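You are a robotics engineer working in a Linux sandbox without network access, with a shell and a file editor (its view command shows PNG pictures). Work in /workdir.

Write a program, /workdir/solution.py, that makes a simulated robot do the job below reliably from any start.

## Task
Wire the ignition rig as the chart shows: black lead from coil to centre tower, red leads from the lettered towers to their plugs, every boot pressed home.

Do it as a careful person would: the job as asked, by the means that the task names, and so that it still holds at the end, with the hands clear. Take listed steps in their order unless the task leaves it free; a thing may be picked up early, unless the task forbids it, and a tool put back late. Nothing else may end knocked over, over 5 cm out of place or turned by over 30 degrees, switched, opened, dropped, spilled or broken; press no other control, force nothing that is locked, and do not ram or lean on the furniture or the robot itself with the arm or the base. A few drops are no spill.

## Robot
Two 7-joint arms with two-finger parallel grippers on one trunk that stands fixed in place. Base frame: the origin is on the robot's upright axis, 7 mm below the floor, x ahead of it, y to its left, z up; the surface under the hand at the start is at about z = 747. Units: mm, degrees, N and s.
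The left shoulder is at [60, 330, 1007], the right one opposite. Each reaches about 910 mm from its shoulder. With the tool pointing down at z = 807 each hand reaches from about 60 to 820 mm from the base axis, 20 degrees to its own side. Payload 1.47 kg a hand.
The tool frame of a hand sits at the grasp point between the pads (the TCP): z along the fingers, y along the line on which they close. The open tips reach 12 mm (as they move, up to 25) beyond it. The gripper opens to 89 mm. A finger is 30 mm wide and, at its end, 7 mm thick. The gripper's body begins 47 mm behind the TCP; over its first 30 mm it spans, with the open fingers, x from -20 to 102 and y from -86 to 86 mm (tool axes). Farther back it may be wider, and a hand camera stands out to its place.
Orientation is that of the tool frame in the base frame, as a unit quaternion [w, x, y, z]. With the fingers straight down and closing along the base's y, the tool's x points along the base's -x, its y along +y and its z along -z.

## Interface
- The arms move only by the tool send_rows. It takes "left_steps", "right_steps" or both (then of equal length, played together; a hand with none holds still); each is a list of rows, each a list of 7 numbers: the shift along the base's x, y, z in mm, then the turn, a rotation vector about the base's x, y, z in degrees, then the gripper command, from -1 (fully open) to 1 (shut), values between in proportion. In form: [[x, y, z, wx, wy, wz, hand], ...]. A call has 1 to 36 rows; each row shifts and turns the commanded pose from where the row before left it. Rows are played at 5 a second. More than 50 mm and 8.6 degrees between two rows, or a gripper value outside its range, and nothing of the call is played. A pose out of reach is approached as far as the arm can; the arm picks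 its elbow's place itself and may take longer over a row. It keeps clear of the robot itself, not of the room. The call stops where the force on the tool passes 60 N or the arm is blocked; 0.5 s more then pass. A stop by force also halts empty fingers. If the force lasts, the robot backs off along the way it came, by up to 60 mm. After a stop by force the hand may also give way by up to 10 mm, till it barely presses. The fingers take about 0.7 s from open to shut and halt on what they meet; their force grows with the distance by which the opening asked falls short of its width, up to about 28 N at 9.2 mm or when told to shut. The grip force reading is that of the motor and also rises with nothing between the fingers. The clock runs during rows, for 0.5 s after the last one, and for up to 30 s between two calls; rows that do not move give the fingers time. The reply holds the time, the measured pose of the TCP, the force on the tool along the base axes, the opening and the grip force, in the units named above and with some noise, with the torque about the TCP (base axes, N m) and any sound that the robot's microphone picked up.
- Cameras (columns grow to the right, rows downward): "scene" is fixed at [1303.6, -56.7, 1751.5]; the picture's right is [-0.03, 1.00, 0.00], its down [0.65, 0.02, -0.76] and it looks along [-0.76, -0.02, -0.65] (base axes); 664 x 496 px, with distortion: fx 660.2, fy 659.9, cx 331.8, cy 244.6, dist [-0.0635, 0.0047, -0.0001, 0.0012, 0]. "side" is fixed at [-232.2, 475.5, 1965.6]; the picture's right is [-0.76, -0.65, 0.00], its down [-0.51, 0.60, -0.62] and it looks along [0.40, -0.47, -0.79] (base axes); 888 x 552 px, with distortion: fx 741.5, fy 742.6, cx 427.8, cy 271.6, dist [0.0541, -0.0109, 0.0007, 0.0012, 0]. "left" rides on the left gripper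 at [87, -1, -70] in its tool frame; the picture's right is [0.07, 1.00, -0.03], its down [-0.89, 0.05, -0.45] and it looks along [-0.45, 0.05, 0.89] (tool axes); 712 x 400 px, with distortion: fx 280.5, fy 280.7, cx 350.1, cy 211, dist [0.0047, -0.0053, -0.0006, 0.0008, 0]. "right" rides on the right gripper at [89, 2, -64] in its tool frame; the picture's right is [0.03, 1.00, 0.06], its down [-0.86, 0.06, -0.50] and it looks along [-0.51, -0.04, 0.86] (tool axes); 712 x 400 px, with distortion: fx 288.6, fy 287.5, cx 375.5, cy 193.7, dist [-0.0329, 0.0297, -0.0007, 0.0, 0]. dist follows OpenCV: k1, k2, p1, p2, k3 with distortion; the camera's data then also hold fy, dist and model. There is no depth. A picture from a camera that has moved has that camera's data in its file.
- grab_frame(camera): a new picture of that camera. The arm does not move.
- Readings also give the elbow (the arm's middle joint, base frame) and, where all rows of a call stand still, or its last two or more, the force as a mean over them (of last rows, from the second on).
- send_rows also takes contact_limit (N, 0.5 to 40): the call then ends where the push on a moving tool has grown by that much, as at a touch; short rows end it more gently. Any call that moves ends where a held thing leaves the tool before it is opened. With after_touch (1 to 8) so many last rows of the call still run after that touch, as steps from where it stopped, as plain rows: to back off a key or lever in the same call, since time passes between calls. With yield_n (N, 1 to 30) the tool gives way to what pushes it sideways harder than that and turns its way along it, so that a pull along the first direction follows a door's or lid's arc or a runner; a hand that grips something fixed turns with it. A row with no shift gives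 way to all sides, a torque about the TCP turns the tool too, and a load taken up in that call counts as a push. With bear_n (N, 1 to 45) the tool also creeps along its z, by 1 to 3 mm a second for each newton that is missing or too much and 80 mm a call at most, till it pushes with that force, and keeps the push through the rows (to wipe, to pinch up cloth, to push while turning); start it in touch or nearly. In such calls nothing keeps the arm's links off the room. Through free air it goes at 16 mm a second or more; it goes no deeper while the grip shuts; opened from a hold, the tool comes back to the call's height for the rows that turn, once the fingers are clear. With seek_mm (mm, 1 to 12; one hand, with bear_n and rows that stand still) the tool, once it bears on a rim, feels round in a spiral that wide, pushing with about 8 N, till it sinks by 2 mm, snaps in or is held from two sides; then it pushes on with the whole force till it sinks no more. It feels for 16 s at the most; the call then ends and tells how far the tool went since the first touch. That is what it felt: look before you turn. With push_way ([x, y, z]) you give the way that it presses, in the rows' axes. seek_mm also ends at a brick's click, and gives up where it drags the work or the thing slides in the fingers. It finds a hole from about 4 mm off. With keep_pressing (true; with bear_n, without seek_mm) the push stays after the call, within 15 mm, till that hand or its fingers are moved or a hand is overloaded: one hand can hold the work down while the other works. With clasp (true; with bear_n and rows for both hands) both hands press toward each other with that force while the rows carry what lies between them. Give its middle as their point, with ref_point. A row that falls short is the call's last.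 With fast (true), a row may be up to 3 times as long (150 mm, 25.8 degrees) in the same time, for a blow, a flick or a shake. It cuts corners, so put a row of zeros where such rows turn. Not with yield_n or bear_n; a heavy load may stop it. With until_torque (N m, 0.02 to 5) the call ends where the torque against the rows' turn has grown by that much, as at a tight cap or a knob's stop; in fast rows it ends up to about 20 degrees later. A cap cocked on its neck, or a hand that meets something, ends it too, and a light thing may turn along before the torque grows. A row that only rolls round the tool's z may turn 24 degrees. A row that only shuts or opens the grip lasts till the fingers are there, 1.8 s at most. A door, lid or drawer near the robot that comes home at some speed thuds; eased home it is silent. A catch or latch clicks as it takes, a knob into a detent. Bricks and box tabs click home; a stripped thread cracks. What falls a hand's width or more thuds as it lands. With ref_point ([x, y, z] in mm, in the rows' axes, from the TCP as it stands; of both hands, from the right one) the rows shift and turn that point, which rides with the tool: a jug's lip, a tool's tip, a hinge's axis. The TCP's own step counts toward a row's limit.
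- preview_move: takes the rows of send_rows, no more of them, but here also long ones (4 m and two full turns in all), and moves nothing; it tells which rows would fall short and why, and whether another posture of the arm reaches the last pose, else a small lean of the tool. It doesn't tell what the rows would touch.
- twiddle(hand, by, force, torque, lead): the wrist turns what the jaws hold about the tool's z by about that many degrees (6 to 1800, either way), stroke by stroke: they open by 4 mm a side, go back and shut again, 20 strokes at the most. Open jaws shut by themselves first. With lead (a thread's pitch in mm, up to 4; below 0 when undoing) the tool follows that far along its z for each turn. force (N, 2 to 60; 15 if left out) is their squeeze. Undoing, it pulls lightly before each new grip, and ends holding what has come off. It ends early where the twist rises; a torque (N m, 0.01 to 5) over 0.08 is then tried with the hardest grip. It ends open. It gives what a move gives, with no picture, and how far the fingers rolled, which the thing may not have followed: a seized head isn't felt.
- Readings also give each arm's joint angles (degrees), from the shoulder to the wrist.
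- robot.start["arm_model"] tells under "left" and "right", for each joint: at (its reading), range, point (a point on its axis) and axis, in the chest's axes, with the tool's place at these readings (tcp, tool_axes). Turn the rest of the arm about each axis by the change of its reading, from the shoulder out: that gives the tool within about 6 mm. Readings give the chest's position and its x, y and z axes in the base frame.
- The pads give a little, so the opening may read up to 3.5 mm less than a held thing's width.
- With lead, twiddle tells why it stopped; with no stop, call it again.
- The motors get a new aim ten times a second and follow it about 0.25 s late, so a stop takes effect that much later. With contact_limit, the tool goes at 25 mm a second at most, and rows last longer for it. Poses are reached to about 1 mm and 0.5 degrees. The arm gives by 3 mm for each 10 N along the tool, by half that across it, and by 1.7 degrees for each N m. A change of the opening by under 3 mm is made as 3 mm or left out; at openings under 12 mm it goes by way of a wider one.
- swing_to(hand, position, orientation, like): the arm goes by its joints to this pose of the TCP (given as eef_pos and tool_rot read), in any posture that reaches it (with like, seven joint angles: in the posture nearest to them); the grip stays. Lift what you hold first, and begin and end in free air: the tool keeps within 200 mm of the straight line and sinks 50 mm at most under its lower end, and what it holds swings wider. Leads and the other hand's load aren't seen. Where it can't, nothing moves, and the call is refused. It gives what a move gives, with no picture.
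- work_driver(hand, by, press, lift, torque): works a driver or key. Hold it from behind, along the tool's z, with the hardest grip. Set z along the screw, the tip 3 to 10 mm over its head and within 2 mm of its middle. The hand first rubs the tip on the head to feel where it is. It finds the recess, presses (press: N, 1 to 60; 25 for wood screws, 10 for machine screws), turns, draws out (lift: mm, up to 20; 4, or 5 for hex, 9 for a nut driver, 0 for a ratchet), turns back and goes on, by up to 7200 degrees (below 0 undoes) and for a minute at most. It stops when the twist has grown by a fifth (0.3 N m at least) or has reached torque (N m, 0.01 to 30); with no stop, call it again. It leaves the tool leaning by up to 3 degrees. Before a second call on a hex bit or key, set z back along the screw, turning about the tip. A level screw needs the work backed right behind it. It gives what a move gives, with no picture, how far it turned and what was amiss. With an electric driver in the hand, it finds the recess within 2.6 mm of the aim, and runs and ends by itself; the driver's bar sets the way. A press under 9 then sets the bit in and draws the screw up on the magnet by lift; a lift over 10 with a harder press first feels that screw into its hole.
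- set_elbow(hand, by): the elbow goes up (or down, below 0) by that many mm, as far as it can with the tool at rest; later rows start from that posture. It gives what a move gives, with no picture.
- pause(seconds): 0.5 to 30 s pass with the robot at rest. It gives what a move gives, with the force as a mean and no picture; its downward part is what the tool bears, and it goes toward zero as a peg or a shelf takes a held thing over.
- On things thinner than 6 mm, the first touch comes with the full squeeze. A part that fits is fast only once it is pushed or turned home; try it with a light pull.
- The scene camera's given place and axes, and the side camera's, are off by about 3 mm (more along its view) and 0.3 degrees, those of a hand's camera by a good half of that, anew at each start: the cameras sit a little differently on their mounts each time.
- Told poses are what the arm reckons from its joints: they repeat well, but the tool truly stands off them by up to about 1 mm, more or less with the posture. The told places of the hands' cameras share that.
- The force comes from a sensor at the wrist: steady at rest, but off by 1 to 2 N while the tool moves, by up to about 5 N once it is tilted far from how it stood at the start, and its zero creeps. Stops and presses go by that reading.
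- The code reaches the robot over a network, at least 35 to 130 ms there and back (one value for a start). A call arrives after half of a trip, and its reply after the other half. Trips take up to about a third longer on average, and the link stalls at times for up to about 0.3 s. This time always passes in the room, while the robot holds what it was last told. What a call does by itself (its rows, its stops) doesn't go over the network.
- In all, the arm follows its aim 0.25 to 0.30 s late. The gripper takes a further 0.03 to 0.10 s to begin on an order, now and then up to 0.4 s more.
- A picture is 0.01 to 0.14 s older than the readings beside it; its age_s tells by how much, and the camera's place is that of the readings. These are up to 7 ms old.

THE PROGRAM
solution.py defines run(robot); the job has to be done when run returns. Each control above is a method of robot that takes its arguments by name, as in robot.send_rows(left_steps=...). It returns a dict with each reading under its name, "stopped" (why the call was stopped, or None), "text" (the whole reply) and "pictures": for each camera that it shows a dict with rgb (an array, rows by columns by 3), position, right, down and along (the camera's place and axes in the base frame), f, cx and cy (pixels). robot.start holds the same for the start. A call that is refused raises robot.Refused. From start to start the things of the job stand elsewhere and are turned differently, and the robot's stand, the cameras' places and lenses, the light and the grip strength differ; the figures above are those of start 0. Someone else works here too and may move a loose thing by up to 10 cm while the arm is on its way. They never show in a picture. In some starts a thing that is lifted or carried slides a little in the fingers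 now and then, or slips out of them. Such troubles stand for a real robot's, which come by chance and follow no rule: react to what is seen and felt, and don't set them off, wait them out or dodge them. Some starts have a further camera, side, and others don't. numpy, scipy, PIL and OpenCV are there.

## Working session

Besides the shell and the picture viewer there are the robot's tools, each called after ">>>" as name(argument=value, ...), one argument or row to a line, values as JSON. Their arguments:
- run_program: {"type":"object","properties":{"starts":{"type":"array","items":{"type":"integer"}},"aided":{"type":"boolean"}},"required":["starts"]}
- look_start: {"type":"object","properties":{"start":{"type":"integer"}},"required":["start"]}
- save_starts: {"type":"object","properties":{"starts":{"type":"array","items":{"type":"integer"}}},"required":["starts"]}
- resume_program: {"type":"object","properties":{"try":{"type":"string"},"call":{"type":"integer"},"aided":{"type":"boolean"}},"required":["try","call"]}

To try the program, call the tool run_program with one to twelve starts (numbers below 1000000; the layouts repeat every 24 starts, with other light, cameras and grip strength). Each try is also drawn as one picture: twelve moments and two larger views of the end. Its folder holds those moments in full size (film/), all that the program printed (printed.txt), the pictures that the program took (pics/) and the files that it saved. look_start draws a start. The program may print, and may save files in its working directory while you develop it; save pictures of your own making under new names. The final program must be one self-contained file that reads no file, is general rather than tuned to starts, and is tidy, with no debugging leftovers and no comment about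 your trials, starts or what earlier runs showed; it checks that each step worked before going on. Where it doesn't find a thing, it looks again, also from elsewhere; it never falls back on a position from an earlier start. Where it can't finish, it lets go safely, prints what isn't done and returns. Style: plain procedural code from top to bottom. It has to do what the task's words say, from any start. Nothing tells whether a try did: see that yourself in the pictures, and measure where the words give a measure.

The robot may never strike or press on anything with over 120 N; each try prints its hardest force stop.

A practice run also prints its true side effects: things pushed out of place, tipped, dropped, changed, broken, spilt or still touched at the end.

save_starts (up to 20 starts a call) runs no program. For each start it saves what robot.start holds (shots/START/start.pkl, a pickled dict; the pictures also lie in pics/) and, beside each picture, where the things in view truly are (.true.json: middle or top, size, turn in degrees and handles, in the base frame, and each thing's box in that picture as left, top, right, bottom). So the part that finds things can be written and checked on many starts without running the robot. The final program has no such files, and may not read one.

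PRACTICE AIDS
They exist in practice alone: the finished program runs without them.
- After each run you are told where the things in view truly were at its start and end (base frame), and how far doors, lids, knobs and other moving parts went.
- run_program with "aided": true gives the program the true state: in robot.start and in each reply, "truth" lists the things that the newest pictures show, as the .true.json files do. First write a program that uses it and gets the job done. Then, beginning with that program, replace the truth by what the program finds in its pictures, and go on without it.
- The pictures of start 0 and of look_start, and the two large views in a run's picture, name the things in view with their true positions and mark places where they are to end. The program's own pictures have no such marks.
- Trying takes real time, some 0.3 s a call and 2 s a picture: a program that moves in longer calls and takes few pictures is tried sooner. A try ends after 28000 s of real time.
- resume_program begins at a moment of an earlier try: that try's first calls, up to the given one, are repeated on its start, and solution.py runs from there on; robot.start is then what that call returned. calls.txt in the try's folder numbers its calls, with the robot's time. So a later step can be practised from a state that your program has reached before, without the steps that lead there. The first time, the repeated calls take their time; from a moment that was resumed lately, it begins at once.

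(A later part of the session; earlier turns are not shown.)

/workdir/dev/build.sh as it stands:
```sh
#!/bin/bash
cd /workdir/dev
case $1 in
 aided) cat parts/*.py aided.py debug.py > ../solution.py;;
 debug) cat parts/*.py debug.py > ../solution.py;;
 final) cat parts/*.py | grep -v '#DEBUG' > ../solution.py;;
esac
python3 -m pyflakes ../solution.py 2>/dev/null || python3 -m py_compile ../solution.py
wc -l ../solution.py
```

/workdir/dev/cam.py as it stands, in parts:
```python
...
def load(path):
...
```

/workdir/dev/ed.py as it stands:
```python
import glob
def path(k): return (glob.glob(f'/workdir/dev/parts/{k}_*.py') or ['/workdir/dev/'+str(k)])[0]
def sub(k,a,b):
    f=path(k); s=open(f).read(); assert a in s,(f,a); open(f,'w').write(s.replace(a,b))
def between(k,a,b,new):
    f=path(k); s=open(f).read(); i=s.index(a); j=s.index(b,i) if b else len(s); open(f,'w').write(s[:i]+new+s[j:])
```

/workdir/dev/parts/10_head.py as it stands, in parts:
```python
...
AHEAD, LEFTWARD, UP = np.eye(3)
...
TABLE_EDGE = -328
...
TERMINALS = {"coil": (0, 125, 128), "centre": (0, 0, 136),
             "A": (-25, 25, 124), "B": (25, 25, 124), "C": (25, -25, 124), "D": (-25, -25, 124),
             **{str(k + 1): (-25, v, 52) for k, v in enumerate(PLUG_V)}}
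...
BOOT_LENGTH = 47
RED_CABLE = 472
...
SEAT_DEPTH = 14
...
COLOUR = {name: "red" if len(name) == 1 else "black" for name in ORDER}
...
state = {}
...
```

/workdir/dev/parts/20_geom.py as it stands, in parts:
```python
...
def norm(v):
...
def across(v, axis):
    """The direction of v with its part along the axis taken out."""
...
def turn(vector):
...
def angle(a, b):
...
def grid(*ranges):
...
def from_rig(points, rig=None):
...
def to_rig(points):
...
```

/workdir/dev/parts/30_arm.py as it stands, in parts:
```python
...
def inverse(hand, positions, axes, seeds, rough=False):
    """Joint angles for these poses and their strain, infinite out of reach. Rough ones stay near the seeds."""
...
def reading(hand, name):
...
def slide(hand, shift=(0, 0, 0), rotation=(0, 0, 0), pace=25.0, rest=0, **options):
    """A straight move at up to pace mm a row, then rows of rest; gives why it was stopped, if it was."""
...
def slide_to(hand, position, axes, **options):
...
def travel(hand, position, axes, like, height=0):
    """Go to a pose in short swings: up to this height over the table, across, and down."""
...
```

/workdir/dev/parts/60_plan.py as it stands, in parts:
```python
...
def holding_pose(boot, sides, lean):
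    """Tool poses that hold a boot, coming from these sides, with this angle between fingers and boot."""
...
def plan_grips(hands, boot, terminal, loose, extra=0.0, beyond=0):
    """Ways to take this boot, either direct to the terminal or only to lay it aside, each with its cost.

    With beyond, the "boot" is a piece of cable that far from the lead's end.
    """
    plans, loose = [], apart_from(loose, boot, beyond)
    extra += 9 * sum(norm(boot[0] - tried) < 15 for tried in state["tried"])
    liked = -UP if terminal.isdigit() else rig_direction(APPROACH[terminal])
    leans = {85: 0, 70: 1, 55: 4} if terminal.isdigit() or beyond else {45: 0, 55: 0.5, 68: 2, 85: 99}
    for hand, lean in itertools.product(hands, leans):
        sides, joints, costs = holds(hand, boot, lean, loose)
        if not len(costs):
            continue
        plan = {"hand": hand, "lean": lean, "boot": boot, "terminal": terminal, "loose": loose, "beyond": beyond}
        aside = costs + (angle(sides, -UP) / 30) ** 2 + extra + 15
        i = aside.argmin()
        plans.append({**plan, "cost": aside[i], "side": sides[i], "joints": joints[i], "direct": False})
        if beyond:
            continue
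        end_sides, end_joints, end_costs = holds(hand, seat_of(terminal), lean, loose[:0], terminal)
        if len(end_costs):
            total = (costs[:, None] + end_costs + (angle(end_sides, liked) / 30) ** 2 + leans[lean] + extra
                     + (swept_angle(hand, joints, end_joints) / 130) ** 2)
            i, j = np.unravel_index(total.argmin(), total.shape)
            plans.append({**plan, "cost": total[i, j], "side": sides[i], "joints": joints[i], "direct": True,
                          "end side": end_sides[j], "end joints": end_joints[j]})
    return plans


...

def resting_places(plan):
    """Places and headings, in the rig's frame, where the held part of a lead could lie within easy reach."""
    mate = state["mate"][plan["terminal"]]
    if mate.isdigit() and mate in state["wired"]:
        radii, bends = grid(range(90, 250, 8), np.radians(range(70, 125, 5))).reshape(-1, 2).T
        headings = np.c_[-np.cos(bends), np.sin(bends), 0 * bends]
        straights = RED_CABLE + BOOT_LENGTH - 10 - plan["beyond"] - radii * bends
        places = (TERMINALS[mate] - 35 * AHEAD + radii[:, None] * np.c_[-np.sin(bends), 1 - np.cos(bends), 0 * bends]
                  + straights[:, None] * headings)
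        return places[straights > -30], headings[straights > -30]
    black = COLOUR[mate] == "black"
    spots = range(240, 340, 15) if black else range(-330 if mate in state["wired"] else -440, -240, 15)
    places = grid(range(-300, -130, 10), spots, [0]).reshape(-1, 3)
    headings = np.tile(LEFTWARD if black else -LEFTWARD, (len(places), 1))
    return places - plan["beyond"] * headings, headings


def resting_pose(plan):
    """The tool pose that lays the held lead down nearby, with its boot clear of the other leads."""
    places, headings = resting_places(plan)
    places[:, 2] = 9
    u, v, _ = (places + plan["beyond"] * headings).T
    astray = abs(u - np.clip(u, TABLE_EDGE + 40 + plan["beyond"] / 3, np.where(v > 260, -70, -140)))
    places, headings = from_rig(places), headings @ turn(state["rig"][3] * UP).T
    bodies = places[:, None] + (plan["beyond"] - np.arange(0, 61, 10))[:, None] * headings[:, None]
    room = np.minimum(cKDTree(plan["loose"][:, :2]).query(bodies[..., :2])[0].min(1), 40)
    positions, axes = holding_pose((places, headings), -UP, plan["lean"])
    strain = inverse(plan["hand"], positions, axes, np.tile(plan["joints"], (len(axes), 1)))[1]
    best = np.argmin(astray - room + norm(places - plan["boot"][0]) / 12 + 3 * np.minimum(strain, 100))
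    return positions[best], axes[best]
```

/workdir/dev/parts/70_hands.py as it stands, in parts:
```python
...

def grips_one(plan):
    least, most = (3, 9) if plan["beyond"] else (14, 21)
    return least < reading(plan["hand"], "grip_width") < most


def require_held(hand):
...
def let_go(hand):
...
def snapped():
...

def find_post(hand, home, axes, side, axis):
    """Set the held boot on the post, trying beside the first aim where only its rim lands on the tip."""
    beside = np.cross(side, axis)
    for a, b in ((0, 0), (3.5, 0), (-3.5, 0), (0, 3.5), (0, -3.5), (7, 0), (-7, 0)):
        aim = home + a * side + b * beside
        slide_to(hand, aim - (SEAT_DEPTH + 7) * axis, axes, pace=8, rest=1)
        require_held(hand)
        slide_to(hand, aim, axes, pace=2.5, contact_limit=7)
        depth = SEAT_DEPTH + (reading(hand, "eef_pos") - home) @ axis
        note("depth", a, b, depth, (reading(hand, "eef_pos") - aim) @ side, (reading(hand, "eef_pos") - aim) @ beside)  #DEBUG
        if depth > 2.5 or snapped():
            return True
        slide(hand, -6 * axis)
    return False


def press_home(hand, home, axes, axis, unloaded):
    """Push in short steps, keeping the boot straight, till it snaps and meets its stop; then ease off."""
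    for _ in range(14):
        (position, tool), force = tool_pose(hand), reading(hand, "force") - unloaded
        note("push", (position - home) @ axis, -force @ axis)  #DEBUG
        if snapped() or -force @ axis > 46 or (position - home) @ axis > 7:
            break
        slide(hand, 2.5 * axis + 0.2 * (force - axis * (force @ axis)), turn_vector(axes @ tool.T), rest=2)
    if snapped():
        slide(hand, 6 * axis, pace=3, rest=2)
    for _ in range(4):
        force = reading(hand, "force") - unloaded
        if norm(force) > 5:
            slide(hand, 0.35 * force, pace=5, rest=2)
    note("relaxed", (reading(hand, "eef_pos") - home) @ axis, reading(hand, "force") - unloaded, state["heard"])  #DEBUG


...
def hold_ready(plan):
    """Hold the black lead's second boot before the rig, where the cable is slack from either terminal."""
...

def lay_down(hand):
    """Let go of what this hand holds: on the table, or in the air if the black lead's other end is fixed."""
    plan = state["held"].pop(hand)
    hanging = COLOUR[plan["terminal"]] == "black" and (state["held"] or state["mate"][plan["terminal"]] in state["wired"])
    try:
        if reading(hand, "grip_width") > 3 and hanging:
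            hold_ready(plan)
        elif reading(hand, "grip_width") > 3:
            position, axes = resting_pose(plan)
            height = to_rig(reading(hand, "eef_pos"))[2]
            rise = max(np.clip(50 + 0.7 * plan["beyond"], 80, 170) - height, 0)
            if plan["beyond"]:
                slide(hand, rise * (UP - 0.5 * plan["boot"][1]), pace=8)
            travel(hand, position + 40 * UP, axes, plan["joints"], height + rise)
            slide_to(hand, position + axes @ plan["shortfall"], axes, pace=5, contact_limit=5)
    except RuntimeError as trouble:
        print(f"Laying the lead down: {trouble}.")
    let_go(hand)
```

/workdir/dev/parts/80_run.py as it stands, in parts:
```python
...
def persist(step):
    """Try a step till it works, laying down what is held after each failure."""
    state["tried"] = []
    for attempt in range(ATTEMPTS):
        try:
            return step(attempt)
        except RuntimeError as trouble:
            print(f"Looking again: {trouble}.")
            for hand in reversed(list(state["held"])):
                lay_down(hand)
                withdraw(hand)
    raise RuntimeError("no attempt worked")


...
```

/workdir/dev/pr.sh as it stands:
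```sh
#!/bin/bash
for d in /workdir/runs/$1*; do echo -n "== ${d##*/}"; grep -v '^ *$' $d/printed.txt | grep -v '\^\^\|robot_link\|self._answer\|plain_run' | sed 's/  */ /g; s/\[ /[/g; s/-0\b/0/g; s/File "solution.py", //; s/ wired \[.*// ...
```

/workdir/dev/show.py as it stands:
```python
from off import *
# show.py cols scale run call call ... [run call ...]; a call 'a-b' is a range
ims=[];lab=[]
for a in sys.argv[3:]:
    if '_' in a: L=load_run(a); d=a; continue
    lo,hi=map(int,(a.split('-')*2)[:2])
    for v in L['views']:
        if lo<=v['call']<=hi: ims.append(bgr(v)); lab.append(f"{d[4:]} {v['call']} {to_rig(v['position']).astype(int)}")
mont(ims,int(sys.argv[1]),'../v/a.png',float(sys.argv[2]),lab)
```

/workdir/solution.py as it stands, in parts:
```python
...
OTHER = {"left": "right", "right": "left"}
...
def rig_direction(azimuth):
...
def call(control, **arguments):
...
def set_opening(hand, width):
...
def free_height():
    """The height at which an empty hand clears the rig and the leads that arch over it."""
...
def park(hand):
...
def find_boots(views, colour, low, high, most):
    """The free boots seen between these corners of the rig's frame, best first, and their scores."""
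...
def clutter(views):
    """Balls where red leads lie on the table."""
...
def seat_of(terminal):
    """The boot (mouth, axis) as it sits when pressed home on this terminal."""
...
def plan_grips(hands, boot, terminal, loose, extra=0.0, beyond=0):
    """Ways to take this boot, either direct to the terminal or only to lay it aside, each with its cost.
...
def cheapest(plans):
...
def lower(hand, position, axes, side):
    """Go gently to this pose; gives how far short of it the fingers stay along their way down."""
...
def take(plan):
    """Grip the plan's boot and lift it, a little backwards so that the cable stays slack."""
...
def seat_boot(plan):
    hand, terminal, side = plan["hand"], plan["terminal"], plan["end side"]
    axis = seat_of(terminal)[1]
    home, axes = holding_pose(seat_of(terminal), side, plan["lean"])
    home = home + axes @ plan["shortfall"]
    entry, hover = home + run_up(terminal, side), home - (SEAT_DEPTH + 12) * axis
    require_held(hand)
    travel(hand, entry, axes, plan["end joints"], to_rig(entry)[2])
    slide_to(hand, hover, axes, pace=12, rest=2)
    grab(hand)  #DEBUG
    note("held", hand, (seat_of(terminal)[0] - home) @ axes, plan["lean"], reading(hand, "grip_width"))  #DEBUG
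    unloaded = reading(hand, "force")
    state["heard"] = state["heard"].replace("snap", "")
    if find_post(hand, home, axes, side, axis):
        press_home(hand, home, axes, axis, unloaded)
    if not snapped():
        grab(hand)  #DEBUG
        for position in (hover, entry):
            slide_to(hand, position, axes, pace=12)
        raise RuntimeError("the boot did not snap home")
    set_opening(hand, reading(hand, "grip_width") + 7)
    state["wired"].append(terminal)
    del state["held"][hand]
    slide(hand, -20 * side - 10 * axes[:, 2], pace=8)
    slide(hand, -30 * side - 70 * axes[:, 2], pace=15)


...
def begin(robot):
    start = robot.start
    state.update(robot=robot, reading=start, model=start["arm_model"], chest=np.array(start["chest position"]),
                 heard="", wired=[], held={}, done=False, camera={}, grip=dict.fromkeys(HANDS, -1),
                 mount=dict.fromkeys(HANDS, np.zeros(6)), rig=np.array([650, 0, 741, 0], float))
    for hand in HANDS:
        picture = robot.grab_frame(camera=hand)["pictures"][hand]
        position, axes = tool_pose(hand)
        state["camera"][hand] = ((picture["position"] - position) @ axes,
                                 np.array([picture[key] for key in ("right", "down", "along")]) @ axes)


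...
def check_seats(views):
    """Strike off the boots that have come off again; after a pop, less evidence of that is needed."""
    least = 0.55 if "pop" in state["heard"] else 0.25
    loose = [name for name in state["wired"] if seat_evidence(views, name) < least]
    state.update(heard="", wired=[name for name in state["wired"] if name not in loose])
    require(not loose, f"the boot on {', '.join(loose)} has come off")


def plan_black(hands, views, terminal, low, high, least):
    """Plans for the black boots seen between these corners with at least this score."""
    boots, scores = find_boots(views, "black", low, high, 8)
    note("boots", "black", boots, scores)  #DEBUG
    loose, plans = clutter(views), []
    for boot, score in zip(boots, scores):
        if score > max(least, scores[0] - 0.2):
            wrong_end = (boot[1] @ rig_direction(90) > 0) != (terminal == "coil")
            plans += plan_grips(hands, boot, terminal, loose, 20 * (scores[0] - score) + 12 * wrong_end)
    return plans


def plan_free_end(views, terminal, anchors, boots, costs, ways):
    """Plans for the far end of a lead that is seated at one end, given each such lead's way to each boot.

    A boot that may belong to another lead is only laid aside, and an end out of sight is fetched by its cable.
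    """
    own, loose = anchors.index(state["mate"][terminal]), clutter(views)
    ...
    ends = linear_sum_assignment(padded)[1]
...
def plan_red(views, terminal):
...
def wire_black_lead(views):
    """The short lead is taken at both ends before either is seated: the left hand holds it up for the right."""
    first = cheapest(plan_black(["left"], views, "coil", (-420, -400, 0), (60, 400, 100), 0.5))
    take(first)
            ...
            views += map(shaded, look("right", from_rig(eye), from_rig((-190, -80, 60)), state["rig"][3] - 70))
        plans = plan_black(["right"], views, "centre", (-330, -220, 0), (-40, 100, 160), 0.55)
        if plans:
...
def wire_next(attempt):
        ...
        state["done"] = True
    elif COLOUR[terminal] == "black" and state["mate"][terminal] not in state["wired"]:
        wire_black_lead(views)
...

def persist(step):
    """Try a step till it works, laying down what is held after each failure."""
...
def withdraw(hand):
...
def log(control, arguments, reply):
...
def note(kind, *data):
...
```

```bash
cd /workdir/dev; python3 - <<'E'
from ed import *
sub(60,'''        aside = costs + (angle(sides, -UP) / 30) ** 2 + extra + 15
''','''        places, headings, detours = resting_places(plan)
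        rest = holding_pose((places[detours.argmin()], headings[detours.argmin()]), -UP, lean)
        aside = costs + (angle(sides, -UP) / 30) ** 2 + np.minimum(inverse(hand, *rest, joints)[1], 12) + extra + 15
''')
between(60,'def resting_places',None,'''def resting_places(plan):
    """Places and headings at which the held part of a lead could lie, and how unhandy each of them is."""
    mate = state["mate"][plan["terminal"]]
    if mate.isdigit() and mate in state["wired"]:
        radii, bends = grid(range(90, 250, 8), np.radians(range(70, 125, 5))).reshape(-1, 2).T
        headings = np.c_[-np.cos(bends), np.sin(bends), 0 * bends]
        straights = RED_CABLE + BOOT_LENGTH - 10 - plan["beyond"] - radii * bends
        places = (TERMINALS[mate] - 35 * AHEAD + radii[:, None] * np.c_[-np.sin(bends), 1 - np.cos(bends), 0 * bends]
                  + straights[:, None] * headings)
        places, headings = places[straights > -30], headings[straights > -30]
    else:
        black = COLOUR[mate] == "black"
        spots = range(240, 340, 15) if black else range(-330 if mate in state["wired"] else -440, -240, 15)
        ends = grid(range(-290, -130, 10), spots, [0]).reshape(-1, 3)
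        headings = np.tile(LEFTWARD if black else -LEFTWARD, (len(ends), 1))
        places = ends - plan["beyond"] * headings
    u, v, _ = (places + plan["beyond"] * headings).T
    astray = abs(u - np.clip(u, TABLE_EDGE + 40 + plan["beyond"] / 2, np.where(v > 260, -70, -120)))
    places = from_rig(places * (1, 1, 0) + 9 * UP)
    return places, headings @ turn(state["rig"][3] * UP).T, astray + norm(places - plan["boot"][0]) / 12


def resting_pose(plan):
    """The tool pose that lays the held lead down nearby, with its boot clear of the other leads."""
    places, headings, detours = resting_places(plan)
    bodies = places[:, None] + (plan["beyond"] - np.arange(0, 61, 10))[:, None] * headings[:, None]
    room = np.minimum(cKDTree(plan["loose"][:, :2]).query(bodies[..., :2])[0].min(1), 40)
    positions, axes = holding_pose((places, headings), -UP, plan["lean"])
    strain = inverse(plan["hand"], positions, axes, np.tile(plan["joints"], (len(axes), 1)))[1]
    best = np.argmin(detours - room + 3 * np.minimum(strain, 100))
    return positions[best], axes[best]


''')
between(70,'def lay_down',None,'''def carry_aside(plan):
    """Carry the held lead to its resting place. A cable is kept slack on the way, and is not pulled hard."""
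    hand, (position, axes) = plan["hand"], resting_pose(plan)
    height = to_rig(reading(hand, "eef_pos"))[2]
    top = max(np.clip(50 + 0.7 * plan["beyond"], 80, 170), height)
    if plan["beyond"]:
        slide(hand, (top - height) * (UP - 0.5 * plan["boot"][1]), pace=8, contact_limit=7)
        slide_to(hand, position + (top - 30) * (UP - 0.5 * across(axes[:, 0], UP)), axes, pace=8, contact_limit=7)
    else:
        travel(hand, position + 40 * UP, axes, plan["joints"], top)
    slide_to(hand, position + axes @ plan["shortfall"], axes, pace=5, contact_limit=7)


def lay_down(hand):
    """Let go of what this hand holds: on the table, or in the air if the black lead's other end is fixed."""
    plan = state["held"].pop(hand)
    fixed = state["held"] or state["mate"][plan["terminal"]] in state["wired"]
    try:
        if holding(hand) and fixed and COLOUR[plan["terminal"]] == "black":
            hold_ready(plan)
        elif holding(hand):
            carry_aside(plan)
    except RuntimeError as trouble:
        print(f"Laying the lead down: {trouble}.")
    let_go(hand)


''')
sub(70,'''def grips_one(plan):''','''def holding(hand):
    return reading(hand, "grip_width") > 3


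def grips_one(plan):''')
sub(80,'reversed(list(state["held"]))','sorted(reversed(state["held"]), key=holding)')
E
python3 - <<'E'
import os; os.chdir('/workdir/dev')
exec(open('off.py').read())
print(cKDTree(np.zeros((0,2))).query(np.zeros((3,2)))[0])
E
python3 t14.py 017_start260 587 623 659 693; awk '$1>=128 && $1<=150' ../runs/017_start262/moves.txt | sed 's/  */ /g; s/{}//' | cut -c1-130
```

```text
[inf inf inf]
587 A right 85 22.3 False 289 [-280.  -152.8   36.9] [  23    5    0  147  -15   12 -152] [-198.5    4.6   28.2] 6.3
693 A right 85 22.5 False 309 [-256.8  -88.1   66. ] [  32    9    0  133  -17   30 -116] [-188.6  -11.7   28.2] 6.9
128 t=190.4 send_rows left [ 1.1 -0.1 2.2 0. 0. 0. ]  -> [577.0, 279.8, 876.1] F[-0.4, -0.4, 3.6] w18.1 q[ -4 10 -1 129 69 42 61] 
129 t=191.9 send_rows left [0. 0. 0. 0. 0. 0.]  -> [577.1, 280.0, 876.0] F[-1.4, 0.7, -0.6] w26.0 q[ -4 10 -1 129 69 42 61] 
130 t=193.4 send_rows left [-14. 23.2 7.1 0. 0. 0. ]  -> [562.5, 302.1, 880.1] F[-1.3, 0.5, -0.9] w26.0 q[ -6 7 -3 131 67 44 61] 
131 t=195.5 send_rows left [-41.1 68.1 49.5 0. 0. 0. ]  -> [520.6, 369.8, 929.5] F[-1.4, 0.9, -0.9] w26.0 q[-12 -1 -9 133 55 55 64
132 t=197.4 swing_to left [-13.4 -12.7 -9.9 129.8 53.2 62. 70.6]  -> [521.8, 369.7, 1040.8] F[-1.4, 0.8, -0.6] w26.0 q[-13 -12 -10
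133 t=199.0 swing_to left [-22. -27.8 -6.5 133.9 25.6 67.2 34.7]  -> [425.5, 428.3, 1055.1] F[-1.3, 0.7, -0.6] w26.0 q[-21 -27 -6 
134 t=200.7 swing_to left [-29.3 -42.8 -1. 139.4 -0.7 71.5 0.1]  -> [330.1, 489.8, 1069.5] F[-0.2, 0.3, -0.5] w26.0 q[-29 -43 0 13
135 t=202.1 swing_to right [ 41.4 26.5 -0. 103.7 65. 15.3 101.6]  -> [581.6, 119.8, 920.9] F[3.3, -1.5, -0.7] w18.3 q[ 40 26 0 103
136 t=203.6 send_rows right [ -0. -0.2 -12.3 -0.2 -0. -0.1]  -> [581.2, 118.7, 908.5] F[3.4, -2.0, -0.6] w18.3 q[ 39 27 1 103 67 1
138 t=204.8 send_rows right [ 0.4 0.9 -4.9 -0.2 -0. -0.1]  -> [581.8, 120.8, 903.6] F[3.5, -1.7, -0.6] w18.3 q[ 40 28 1 103 67 13 
139 t=207.3 send_rows right [ -0.2 -1.2 -21. 0.2 0. 0.1] {'contact_limit': 7} -> [582.1, 119.6, 891.7] F[3.3, -1.6, 0.2] w18.3 q[ 
140 t=208.6 send_rows right [-0. 0.1 -2.5 -0.2 0.3 0.2]  -> [582.4, 119.8, 891.9] F[3.6, -2.6, 3.2] w18.3 q[ 39 29 3 102 69 13 96]
141 t=209.8 send_rows right [ 0. -0.1 -2.5 0.4 -0.1 -0. ]  -> [582.3, 119.6, 891.6] F[2.1, -3.5, 5.6] w18.3 q[ 38 29 3 103 71 12 9
142 t=211.1 send_rows right [-0.3 -0.3 -2.5 -0.1 0.1 -0. ]  -> [582.4, 119.3, 891.2] F[1.5, -4.1, 7.6] w18.3 q[ 38 29 4 102 71 12 
143 t=212.4 send_rows right [-0.4 -0.4 -2.5 -0.3 0. -0. ]  -> [582.3, 119.1, 889.2] F[0.9, -4.9, 7.9] w18.3 q[ 38 29 3 102 70 12 9
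144 t=213.7 send_rows right [-0.5 -0.6 -2.5 0.1 -0. 0. ]  -> [582.2, 119.0, 888.8] F[1.4, -3.7, 9.6] w18.3 q[ 38 29 4 102 71 12 93
145 t=214.9 send_rows right [-0.4 -0.3 -2.5 -0. 0.1 0.2]  -> [582.3, 118.9, 888.2] F[1.4, -3.5, 12.4] w18.3 q[ 37 30 4 102 72 12 9
146 t=216.2 send_rows right [-0.4 -0.3 -2.5 -0.3 0.4 -0. ]  -> [582.2, 118.8, 887.8] F[1.7, -4.1, 14.3] w18.3 q[ 37 30 5 102 73 11
147 t=217.5 send_rows right [-0.3 -0.4 -2.5 -0.4 0.5 0.2]  -> [582.5, 119.0, 887.2] F[2.3, -2.8, 16.0] w18.3 q[ 38 30 3 102 70 13 
148 t=218.8 send_rows right [-0.2 -0.2 -2.5 -0. -0.3 -0.4]  -> [582.3, 119.0, 886.8] F[0.6, -4.1, 18.5] w18.3 q[ 38 30 4 102 71 12
149 t=220.0 send_rows right [-0.6 -0.4 -2.5 -0.2 -0. -0. ]  -> [582.2, 119.0, 886.8] F[1.2, -3.4, 20.2] w18.3 q[ 37 30 4 102 72 12
150 t=221.3 send_rows right [-0.4 -0.3 -2.5 -0.3 0.2 0. ]  -> [582.1, 119.3, 882.8] F[3.2, -2.6, 19.5] w18.3 q[ 37 30 5 102 72 11 
```

```bash
cd /workdir/dev; cat > resume.py <<'E'
from off import *
# resume.py run:call[:drop] ... : append a hook to solution.py that restores what the program knew at that call
import base64
R={}
for a in sys.argv[1:]:
    run_,call,*x=a.split(':'); L=pickle.load(open(f'/workdir/runs/{run_}/log.pkl','rb')); v=[v for v in L['views'] if v['call']>=int(call)][0]
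    s={k:L['state'][k] for k in('rig','mount','mate','model','chest')}; s['wired']=list(v['wired']); s['drop']=x
    line=[c for c in L['calls'] if c.split()[0]==call][0]; R[float(line.split()[1][2:])]=s; print(s['wired'],line[:60])
open('/workdir/solution.py','a').write(f'''
import base64
RESUMES = pickle.loads(base64.b64decode({base64.b64encode(pickle.dumps(R))!r}))
plain_begin = begin
def begin(robot):
    RESUME = RESUMES[min(RESUMES, key=lambda t: abs(t - robot.start["clock"]))]
    robot.start.setdefault("arm_model", RESUME["model"]); robot.start.setdefault("chest position", RESUME["chest"])
    plain_begin(robot); state.update(RESUME)
    for hand in RESUME["drop"]:
        let_go(hand); withdraw(hand)
locate_rig = read_chart = lambda attempt: None
''')
E
awk '$1>=566 && $1<=574' ../runs/017_start260/moves.txt | sed 's/  */ /g; s/{}//' | cut -c1-110;  awk '$1>=136 && $1<=156' ../runs/017_start259/moves.txt | sed 's/  */ /g; s/{}//' | cut -c1-30 | grep right | head -2; ./build.sh debug; python3 resume.py 017_start262:134:right 017_start260:568
```

```text
566 t=791.0 send_rows right [0.4 0.5 2.3 0. 0. 0. ]  -> [657.3, 16.2, 879.2] F[0.7, 1.0, 3.2] w17.6 q[ 28 31 0
567 t=792.5 send_rows right [0. 0. 0. 0. 0. 0.]  -> [657.1, 16.2, 879.0] F[-0.6, -0.6, -0.5] w24.8 q[ 28 31 0 
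568 t=793.9 send_rows right [-26.6 -4.9 7.1 0. 0. 0. ]  -> [629.1, 10.4, 884.0] F[-0.5, -1.2, 0.0] w24.8 q[ 29
569 t=795.9 send_rows right [-78.2 -14.5 49.5 0. 0. 0. ]  -> [550.4, -4.2, 932.5] F[0.0, -0.9, 0.1] w24.8 q[ 3
570 t=797.0 swing_to right [ 30.9 -2.2 3.8 123.9 -68.1 19.7 -96.3]  -> [551.9, -3.2, 1049.7] F[-0.1, -1.1, -0.
571 t=798.7 swing_to right [ 18.4 -22.1 11.3 136.4 -40.9 43.2 -57.5]  -> [495.0, -171.0, 1055.9] F[0.0, -0.7, 
572 t=800.2 swing_to right [ -2. -37. 9.9 140. -16.9 61.7 -25. ]  -> [420.0, -340.5, 1063.0] F[-0.1, -0.6, -0.
573 t=801.6 swing_to right [-29.3 -42.9 -1. 139.4 -0.7 71.5 0.1]  -> [329.4, -490.7, 1069.8] F[0.4, -0.3, 0.3]
574 t=803.1 swing_to left [ -1.8 -31.9 4.1 131. -1.2 75.9 21.4]  -> [398.1, 322.1, 1065.9] F[0.3, 0.4, 0.2] w8
151 t=214.8 swing_to right [ 3
152 t=216.1 send_rows right [ 
1428 ../solution.py
['coil'] 134 t=200.7 swing_to left [-29.3 -42.8  -1.  139.4  -0.7  71
['coil', 'centre', '1', '2', '3', '4', 'C', 'B', 'D'] 568 t=793.9 send_rows right [-26.6  -4.9   7.1   0.    0.   
```

>>> resume_program(
  try="017_start262",
  call=134,
  aided=true,
)

```text
start 262: the program ran to its end; ended at 451 s after 165 calls; force stops 0; side effects: none; picture: runs/018_start262/film.png
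truly, at the start (base frame, mm): black ignition lead middle [494.0, 135.0, 737.0]; black lead boot middle [481.0, 285.0, 741.0], turned 10.0 degrees; black lead boot middle [496.0, -16.0, 741.0], turned 5.0 degrees; red ignition lead middle [283.0, 63.0, 736.0]; red lead boot middle [301.0, 315.0, 741.0], turned -11.0 degrees; red lead boot middle [336.0, -185.0, 741.0], turned 24.0 degrees; red ignition lead middle [391.0, 148.0, 739.0]; red lead boot middle [445.0, 399.0, 741.0], turned 170.0 degrees; red lead boot middle [318.0, -98.0, 748.0], turned -21.0 degrees; red ignition lead middle [385.0, -70.0, 736.0]; red lead boot middle [344.0, 182.0, 741.0], turned 13.0 degrees; red lead boot middle [379.0, -325.0, 741.0], turned -7.0 degrees; red ignition lead middle [440.0, 52.0, 739.0]; red lead boot middle [339.0, 284.0, 742.0], turned 26.0 degrees; red lead boot middle [489.0, -199.0, 741.0], turned 8.0 degrees; wiring chart middle [803.0, -165.0, 856.0], turned -100.0 degrees
truly, at the end (base frame, mm): black ignition lead middle [572.0, 176.0, 915.0]; black lead boot middle [589.0, 262.0, 869.0], turned -42.0 degrees; black lead boot middle [553.0, 76.0, 827.0], turned -121.0 degrees; red ignition lead middle [283.0, 63.0, 736.0]; red lead boot middle [301.0, 315.0, 741.0], turned -11.0 degrees; red lead boot middle [336.0, -185.0, 741.0], turned 24.0 degrees; red ignition lead middle [391.0, 148.0, 739.0]; red lead boot middle [445.0, 399.0, 741.0], turned 170.0 degrees; red lead boot middle [318.0, -98.0, 748.0], turned -21.0 degrees; red ignition lead middle [385.0, -70.0, 736.0]; red lead boot middle [344.0, 182.0, 741.0], turned 13.0 degrees; red lead boot middle [379.0, -325.0, 741.0], turned -7.0 degrees; red ignition lead middle [440.0, 52.0,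 739.0]; red lead boot middle [339.0, 284.0, 742.0], turned 26.0 degrees; red lead boot middle [489.0, -199.0, 741.0], turned 8.0 degrees
```

```bash
cd /workdir/dev; ./pr.sh 018 all; python3 show.py 3 0.75 018_start262 0-25
```

```text
== 018_start262 bl 0.53 0.51 0.49 
23 centre l45 c14 [-104 47 229] s0.02 m21 e191Looking again: the boot is not where it was seen.
 bl 0.57 0.53 0.50 
49 centre l45 c2 [-105 -10 196] s0.27 m8 e144Looking again: the boot is not where it was seen.
 bl 0.59 0.50 0.50 
71 centre l45 c15 [-104 -49 186] s0.32 m49 e168Looking again: the boot is not where it was seen.
 bl 0.53 0.52 0.52 
96 centre l45 c2 [-96 -104 200] s0.43 m66 e169Looking again: the boot is not where it was seen.
 bl 0.54 0.53 0.49 
119 centre l45 c10 [-105 -9 195] s0.28 m13 e140Looking again: the boot is not where it was seen.
 bl 0.54 0.49 0.48 
141 centre l45 c14 [-102 -84 225]Looking again: there is no room to look at the boot.
 bl 0.57 0.52 0.48 
154 centre l45 c14 [-105 -32 192] s0.29 m3 e140Looking again: the boot is not where it was seen.
Giving up: no attempt worked.
Not done: centre, 1, 2, 3, 4, C, B, D, A.
END clock 450.9 cpu 47
```

View /workdir/v/a.png

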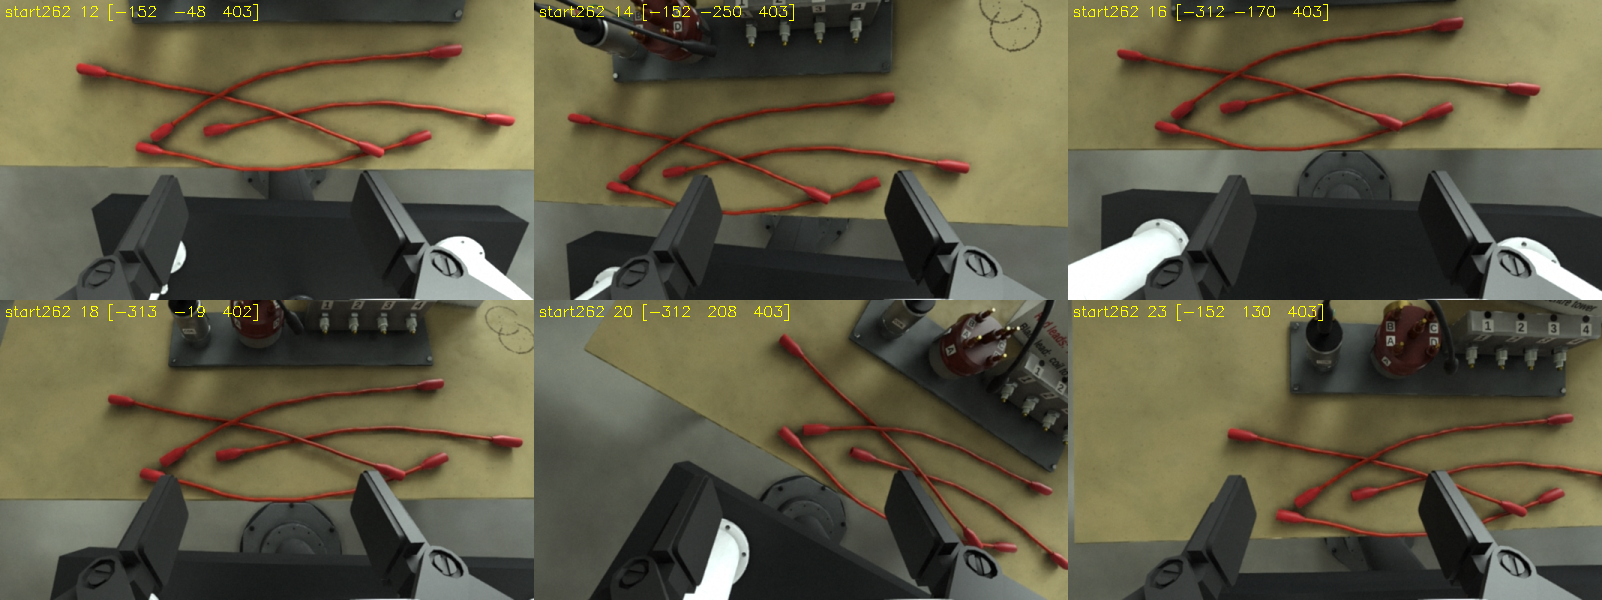

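>>> resume_program(
  try="017_start260",
  call=573,
  aided=true,
)

```text
start 260: the program ran to its end; ended at 956 s after 103 calls; force stops 0; side effects: none; picture: runs/019_start260/film.png
truly, at the start (base frame, mm): black ignition lead middle [600.0, -44.0, 747.0]; black lead boot middle [602.0, 104.0, 751.0], turned 6.0 degrees; black lead boot middle [601.0, -190.0, 751.0], turned 16.0 degrees; red ignition lead middle [517.0, -188.0, 748.0]; red lead boot middle [422.0, 50.0, 752.0], turned 12.0 degrees; red lead boot middle [568.0, -437.0, 751.0], turned 3.0 degrees; red ignition lead middle [453.0, -26.0, 746.0]; red lead boot middle [396.0, 225.0, 751.0], turned 12.0 degrees; red lead boot middle [504.0, -278.0, 751.0], turned 12.0 degrees; red ignition lead middle [486.0, -110.0, 750.0]; red lead boot middle [468.0, 145.0, 751.0], turned 8.0 degrees; red lead boot middle [490.0, -358.0, 751.0], turned 38.0 degrees; red ignition lead middle [545.0, -19.0, 746.0]; red lead boot middle [524.0, 236.0, 751.0], turned -2.0 degrees; red lead boot middle [611.0, -266.0, 751.0], turned 22.0 degrees
truly, at the end (base frame, mm): black ignition lead middle [697.0, 113.0, 961.0]; black lead boot middle [673.0, 172.0, 879.0], turned -34.0 degrees; black lead boot middle [697.0, 49.0, 888.0], turned -111.0 degrees; red ignition lead middle [605.0, -39.0, 906.0]; red lead boot middle [668.0, 69.0, 875.0], turned 24.0 degrees; red lead boot middle [683.0, -82.0, 793.0], turned 97.0 degrees; red ignition lead middle [640.0, -97.0, 843.0]; red lead boot middle [725.0, 29.0, 875.0], turned 95.0 degrees; red lead boot middle [714.0, -241.0, 791.0], turned 99.0 degrees; red ignition lead middle [661.0, -42.0, 901.0]; red lead boot middle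 [677.0, 20.0, 875.0], turned 78.0 degrees; red lead boot middle [694.0, -135.0, 792.0], turned 102.0 degrees; red ignition lead middle [644.0, -60.0, 850.0]; red lead boot middle [715.0, 78.0, 875.0], turned 11.0 degrees; red lead boot middle [704.0, -188.0, 791.0], turned 103.0 degrees
```

```bash
cd /workdir/dev; ./pr.sh 019 all; python3 seats.py 019; python3 - <<'E'
from ed import *
sub(70,'''    state["wired"].append(terminal)
    del state["held"][hand]
''','''    state["wired"][terminal] = state["held"].pop(hand)
''')
open(path(70),'a').write('''def pull_off(plan):
    """Take off again the boot that was seated by this plan, and lay its lead on the table."""
    hand, seat, side = plan["hand"], seat_of(plan["terminal"]), plan["end side"]
    home, axes = holding_pose(seat, side, plan["lean"])
    park(OTHER[hand])
    set_opening(hand, 40)
    travel(hand, home - 50 * side - 30 * axes[:, 2], axes, plan["end joints"], free_height())
    lower(hand, home, axes, side)
    set_opening(hand, 0)
    slide(hand, -30 * seat[1], pace=3, rest=2)
    if "pop" in state["heard"]:
        state["held"][hand] = state["wired"].pop(plan["terminal"])
        slide(hand, 110 * UP)
        lay_down(hand)
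    else:
        let_go(hand)


''')
sub(80,'wired=[], held','wired={}, held')
sub(80,'wired=[name for name in state["wired"] if name not in loose])','wired={name: plan for name, plan in state["wired"].items() if name not in loose})')
between(80,'def plan_black','def plan_free_end','''def plan_black(hand, views, terminal, low, high):
    """Plans for the black boots seen between these corners; over the rig's dark plate none can be told."""
    boots, scores = find_boots(views, "black", low, high, 12)
    u, v, _ = to_rig(boots[:, 0] - 20 * boots[:, 1]).T
    scores = scores * ((u < -65) | (v > 185))
    note("boots", "black", boots, scores)  #DEBUG
    plans = []
    for boot, score in zip(boots, scores):
        if score > max(0.58, scores.max() - 0.2):
            wrong_end = (boot[1] @ rig_direction(90) > 0) != (terminal == "coil")
            plans += plan_grips([hand], boot, terminal, clutter(views), 20 * (scores.max() - score) + 12 * wrong_end)
    return plans


''')
sub(80,'plan_black(["left"], views, "coil", (-420, -400, 0), (60, 400, 100), 0.5)','plan_black("left", views, "coil", (-380, -400, 0), (60, 420, 100))')
sub(80,'plan_black(["right"], views, "centre", (-330, -220, 0), (-40, 100, 160), 0.55)','plan_black("right", views, "centre", (-330, -220, 0), (-40, 100, 160))')
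between(80,'''    elif COLOUR[terminal] == "black" and state''','def persist','''    elif COLOUR[terminal] == "red":
        plan = cheapest(plan_red(views, terminal))
        park(OTHER[plan["hand"]])
        take(plan)
        seat_boot(plan)
    elif state["mate"][terminal] in state["wired"]:
        pull_off(state["wired"][state["mate"][terminal]])
    else:
        wire_black_lead(views)


''')
sub('resume.py',"s['wired']=list(v['wired'])","s['wired']={n[2]['terminal']:n[2] for n in L['notes'] if n[0]=='plan' and n[1]<=v['index'] and n[2]['terminal'] in v['wired']}")
sub('resume.py',"print(s['wired'],","print(list(s['wired']),")
E
./build.sh debug; python3 resume.py 017_start262:134:right; cat >> ../solution.py <<'E'
ORDER = ORDER[:2]
E
cat ../runs/017*/printed.txt | grep -c "left the tool\|slipped"; cat ../runs/017*/printed.txt | grep "left the tool\|slipped\|not snap" | sed 's/  */ /g' | cut -c1-200
```

```text
== 019_start260 1>none 
18 A r70 c22 ASIDE249 [-313 -150 15] sh1 w6(197,137,-45)Looking again: the lead has to be laid aside first.
 seated B 0.58 
50 A l45 c2 [-192 233 12] s0.85 m2 e1 sh0 w18(0,-1,-1) w18(-2,0,-2) d10 16N@1 !Every boot is home.
END clock 956.1 cpu 14
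019_start260 co:13>13/1 ce:12>12/1 1:13>13/5 2:14>14/2 3:14>14/1 4:14>14/3 C:13>13/3 B:13>13/3 D:13>13/0 A:13>13/0
1448 ../solution.py
['coil'] 134 t=200.7 swing_to left [-29.3 -42.8  -1.  139.4  -0.7  71
2
179 1 r85 c16 [-179 -289 7] s0.86 m3 e1 sh4 sh-0 sh-0 w16(-0,-0,-1) !! 203 swing_to right stopped (right hand): the held thing left the tool; the commanded pose Looking again: the right arm was stoppe
213 2 r70 c24 [-228 -436 9] s0.87 m2 e1 sh0 w18(0,2,-4) !! 228 swing_to right stopped (right hand): the held thing left the tool; the commanded pose thudLooking again: the right arm was stopped: stopp
```

>>> resume_program(
  try="017_start262",
  call=134,
  aided=true,
)

```text
start 262: the program ran to its end; ended at 430 s after 164 calls; force stops 0; side effects: none; picture: runs/020_start262/film.png
truly, at the start (base frame, mm): black ignition lead middle [494.0, 135.0, 737.0]; black lead boot middle [481.0, 285.0, 741.0], turned 10.0 degrees; black lead boot middle [496.0, -16.0, 741.0], turned 5.0 degrees; red ignition lead middle [283.0, 63.0, 736.0]; red lead boot middle [301.0, 315.0, 741.0], turned -11.0 degrees; red lead boot middle [336.0, -185.0, 741.0], turned 24.0 degrees; red ignition lead middle [391.0, 148.0, 739.0]; red lead boot middle [445.0, 399.0, 741.0], turned 170.0 degrees; red lead boot middle [318.0, -98.0, 748.0], turned -21.0 degrees; red ignition lead middle [385.0, -70.0, 736.0]; red lead boot middle [344.0, 182.0, 741.0], turned 13.0 degrees; red lead boot middle [379.0, -325.0, 741.0], turned -7.0 degrees; red ignition lead middle [440.0, 52.0, 739.0]; red lead boot middle [339.0, 284.0, 742.0], turned 26.0 degrees; red lead boot middle [489.0, -199.0, 741.0], turned 8.0 degrees; wiring chart middle [803.0, -165.0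, 856.0], turned -100.0 degrees
truly, at the end (base frame, mm): black ignition lead middle [599.0, 199.0, 952.0]; black lead boot middle [589.0, 262.0, 869.0], turned -77.0 degrees; black lead boot middle [592.0, 137.0, 878.0], turned -125.0 degrees; red ignition lead middle [283.0, 63.0, 736.0]; red lead boot middle [301.0, 315.0, 741.0], turned -11.0 degrees; red lead boot middle [336.0, -185.0, 741.0], turned 24.0 degrees; red ignition lead middle [394.0, 146.0, 739.0]; red lead boot middle [445.0, 398.0, 741.0], turned 169.0 degrees; red lead boot middle [319.0, -98.0, 748.0], turned -24.0 degrees; red ignition lead middle [384.0, -70.0, 736.0]; red lead boot middle [342.0, 182.0, 741.0], turned 13.0 degrees; red lead boot middle [379.0, -325.0, 741.0], turned -7.0 degrees; red ignition lead middle [441.0, 52.0, 739.0]; red lead boot middle [340.0, 285.0, 742.0], turned 27.0 degrees; red lead boot middle [489.0, -199.0, 741.0], turned 8.0 degrees
```

```bash
cd /workdir/dev; ./pr.sh 020 all; awk '$1>=24 && $1<=42' ../runs/020_start262/moves.txt | sed 's/  */ /g; s/{}//' | cut -c1-170
```

```text
== 020_start262 sh0 !! 30 send_rows left pop bl 0.94 0.90 0.00 
53 coil l45 c1 [-205 302 9] s0.93 m2 e2 sh1 w18(0,2,-4) bl 0.93 0.38 0.35 
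77 centre r45 c1 [-259 -55 55] s0.92 m2 e3 sh0 w19(3,2,-3) w18(0,0,0) d5 20N@1 ! w19(3,1,0) d2 d-5 d5 20N@-3 !Every boot is home.
END clock 430.1 cpu 9
24 t=229.7 send_rows left [0. 0. 0. 0. 0. 0.]  -> [403.6, 256.3, 1030.9] F[-0.9, 0.5, -0.2] w39.6 q[ 14 -50 0 159 -10 39 25] 
25 t=231.3 swing_to left [ -2.2 -29.4 -1.3 140.5 24. 49.7 45.7]  -> [469.0, 298.0, 1040.5] F[-1.4, 0.2, -1.3] w39.6 q[ -2 -29 -1 140 24 49 45] 
26 t=232.8 swing_to left [-17.9 -10.8 -1.5 129.3 59.4 59.4 67.5]  -> [543.8, 342.3, 1041.1] F[-1.5, 0.4, -0.8] w39.6 q[-16 -10 -2 129 59 59 67] 
27 t=234.0 swing_to left [-16.6 4.3 -0. 132.6 62.7 50.4 59.1]  -> [541.3, 342.3, 895.9] F[-1.2, 0.7, -0.8] w39.6 q[-15 4 -1 132 62 50 58] 
28 t=237.9 send_rows left [ 36.8 -61.4 -21.4 -0. 0.2 0.3] {'contact_limit': 12} -> [578.3, 280.6, 874.2] F[-1.3, 0.6, -0.7] w39.6 q[ -9 10 3 128 69 42 60] 
29 t=239.1 send_rows left [0. 0. 0. 0. 0. 0.]  -> [577.4, 280.2, 874.3] F[-4.6, 0.1, 0.7] w18.1 q[ -9 10 3 128 69 42 60] 
30 t=242.2 send_rows left [ 0. 0. 30. 0. 0. 0.]  -> [578.6, 280.5, 904.4] F[-1.2, 0.7, -1.3] w18.1 q[ -9 7 2 128 65 44 65] pop
31 t=243.9 send_rows left [ 0. 0. 110. 0. 0. 0.]  -> [578.5, 280.9, 1014.6] F[-1.4, 0.6, -1.5] w18.1 q[ -9 -3 1 123 53 53 81] 
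32 t=246.0 swing_to left [ 2.4 -12.1 -1.1 121.8 1.2 71.4 105.6]  -> [469.3, 315.1, 1013.7] F[0.0, -0.1, -0.8] w18.1 q[ 1 -12 0 121 1 71 105] 
33 t=247.8 swing_to left [ 21.9 -23. 4.5 140.9 -44.5 85.4 136.1]  -> [382.5, 359.6, 1014.3] F[0.6, -0.2, -0.7] w18.1 q[ 19 -23 6 141 -44 85 135] 
34 t=249.2 swing_to left [ 19.4 4.8 -0.1 148.6 -51. 58.5 150.6]  -> [377.6, 359.5, 801.5] F[1.1, 0.3, 0.0] w18.1 q[ 15 4 3 148 -51 58 151] 
35 t=251.5 send_rows left [ -0.4 -0.9 -39. -0.2 0.2 -0. ] {'contact_limit': 7} -> [377.2, 358.7, 763.0] F[0.0, 0.7, 2.7] w18.1 q[ 15 12 2 147 -55 54 156] 
36 t=252.6 send_rows left [0. 0. 0. 0. 0. 0.]  -> [377.2, 358.6, 761.9] F[0.9, -0.5, 0.1] w40.0 q[ 15 12 2 147 -55 54 156] 
37 t=254.5 send_rows left [ 0.5 -21.1 61.3 0. 0. 0. ]  -> [377.3, 337.2, 823.9] F[0.6, -0.3, -0.2] w40.0 q[ 17 1 5 147 -46 63 148] 
38 t=255.8 swing_to left [ 19.6 -13.3 7.6 144.4 -42. 76.8 141.2]  -> [379.7, 337.2, 931.4] F[0.6, -0.5, -0.6] w40.0 q[ 19 -13 7 144 -41 76 140] 
39 t=257.5 swing_to left [ 32.9 -21.1 4.7 137.1 -27.6 73.4 96.4]  -> [383.0, 209.0, 987.8] F[0.0, 0.3, -0.6] w40.0 q[ 33 -21 4 137 -27 73 96] 
40 t=259.5 swing_to left [ 44.6 -22.8 0. 129.9 -15.1 64. 52. ]  -> [378.8, 84.1, 1044.7] F[-0.4, 0.7, -0.5] w40.0 q[ 45 -22 0 130 -15 64 52] 
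41 t=260.8 send_rows left [0. 0. 0. 0. 0. 0.]  -> [378.8, 84.4, 1044.5] F[-0.2, 0.3, -0.6] w88.3 q[ 45 -23 0 130 -15 63 52] 
```

```bash
cd /workdir/dev; python3 - <<'E'
from ed import *
between(70,'def find_post','def press_home','''def find_post(hand, home, axes, side, axis):
    """Set the held boot on the post, trying beside the first aim where only its rim lands on the tip."""
    beside, rim_depth = np.cross(side, axis), -1.5
    for a, b in ((0, 0), (-3.5, 0), (3.5, 0), (0, 3.5), (0, -3.5), (-7, 0), (7, 0), (0, 0)):
        aim = home + a * side + b * beside
        slide_to(hand, aim - (SEAT_DEPTH + 7) * axis, axes, pace=8, rest=1)
        require_held(hand)
        slide_to(hand, aim, axes, pace=2.5, contact_limit=7)
        depth = SEAT_DEPTH + (reading(hand, "eef_pos") - home) @ axis
        note("depth", a, b, depth, (reading(hand, "eef_pos") - aim) @ side, (reading(hand, "eef_pos") - aim) @ beside)  #DEBUG
        if depth > rim_depth + 4 or snapped():
            return True
        rim_depth = min(rim_depth, depth)
        slide(hand, -6 * axis)
    return False


''')
sub(70,'for _ in range(14):','for _ in range(22):')
sub(70,'''    for _ in range(4):
        force =''','''    for _ in range(7):
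        force =''')
E
./build.sh debug
```

```text
1449 ../solution.py
```

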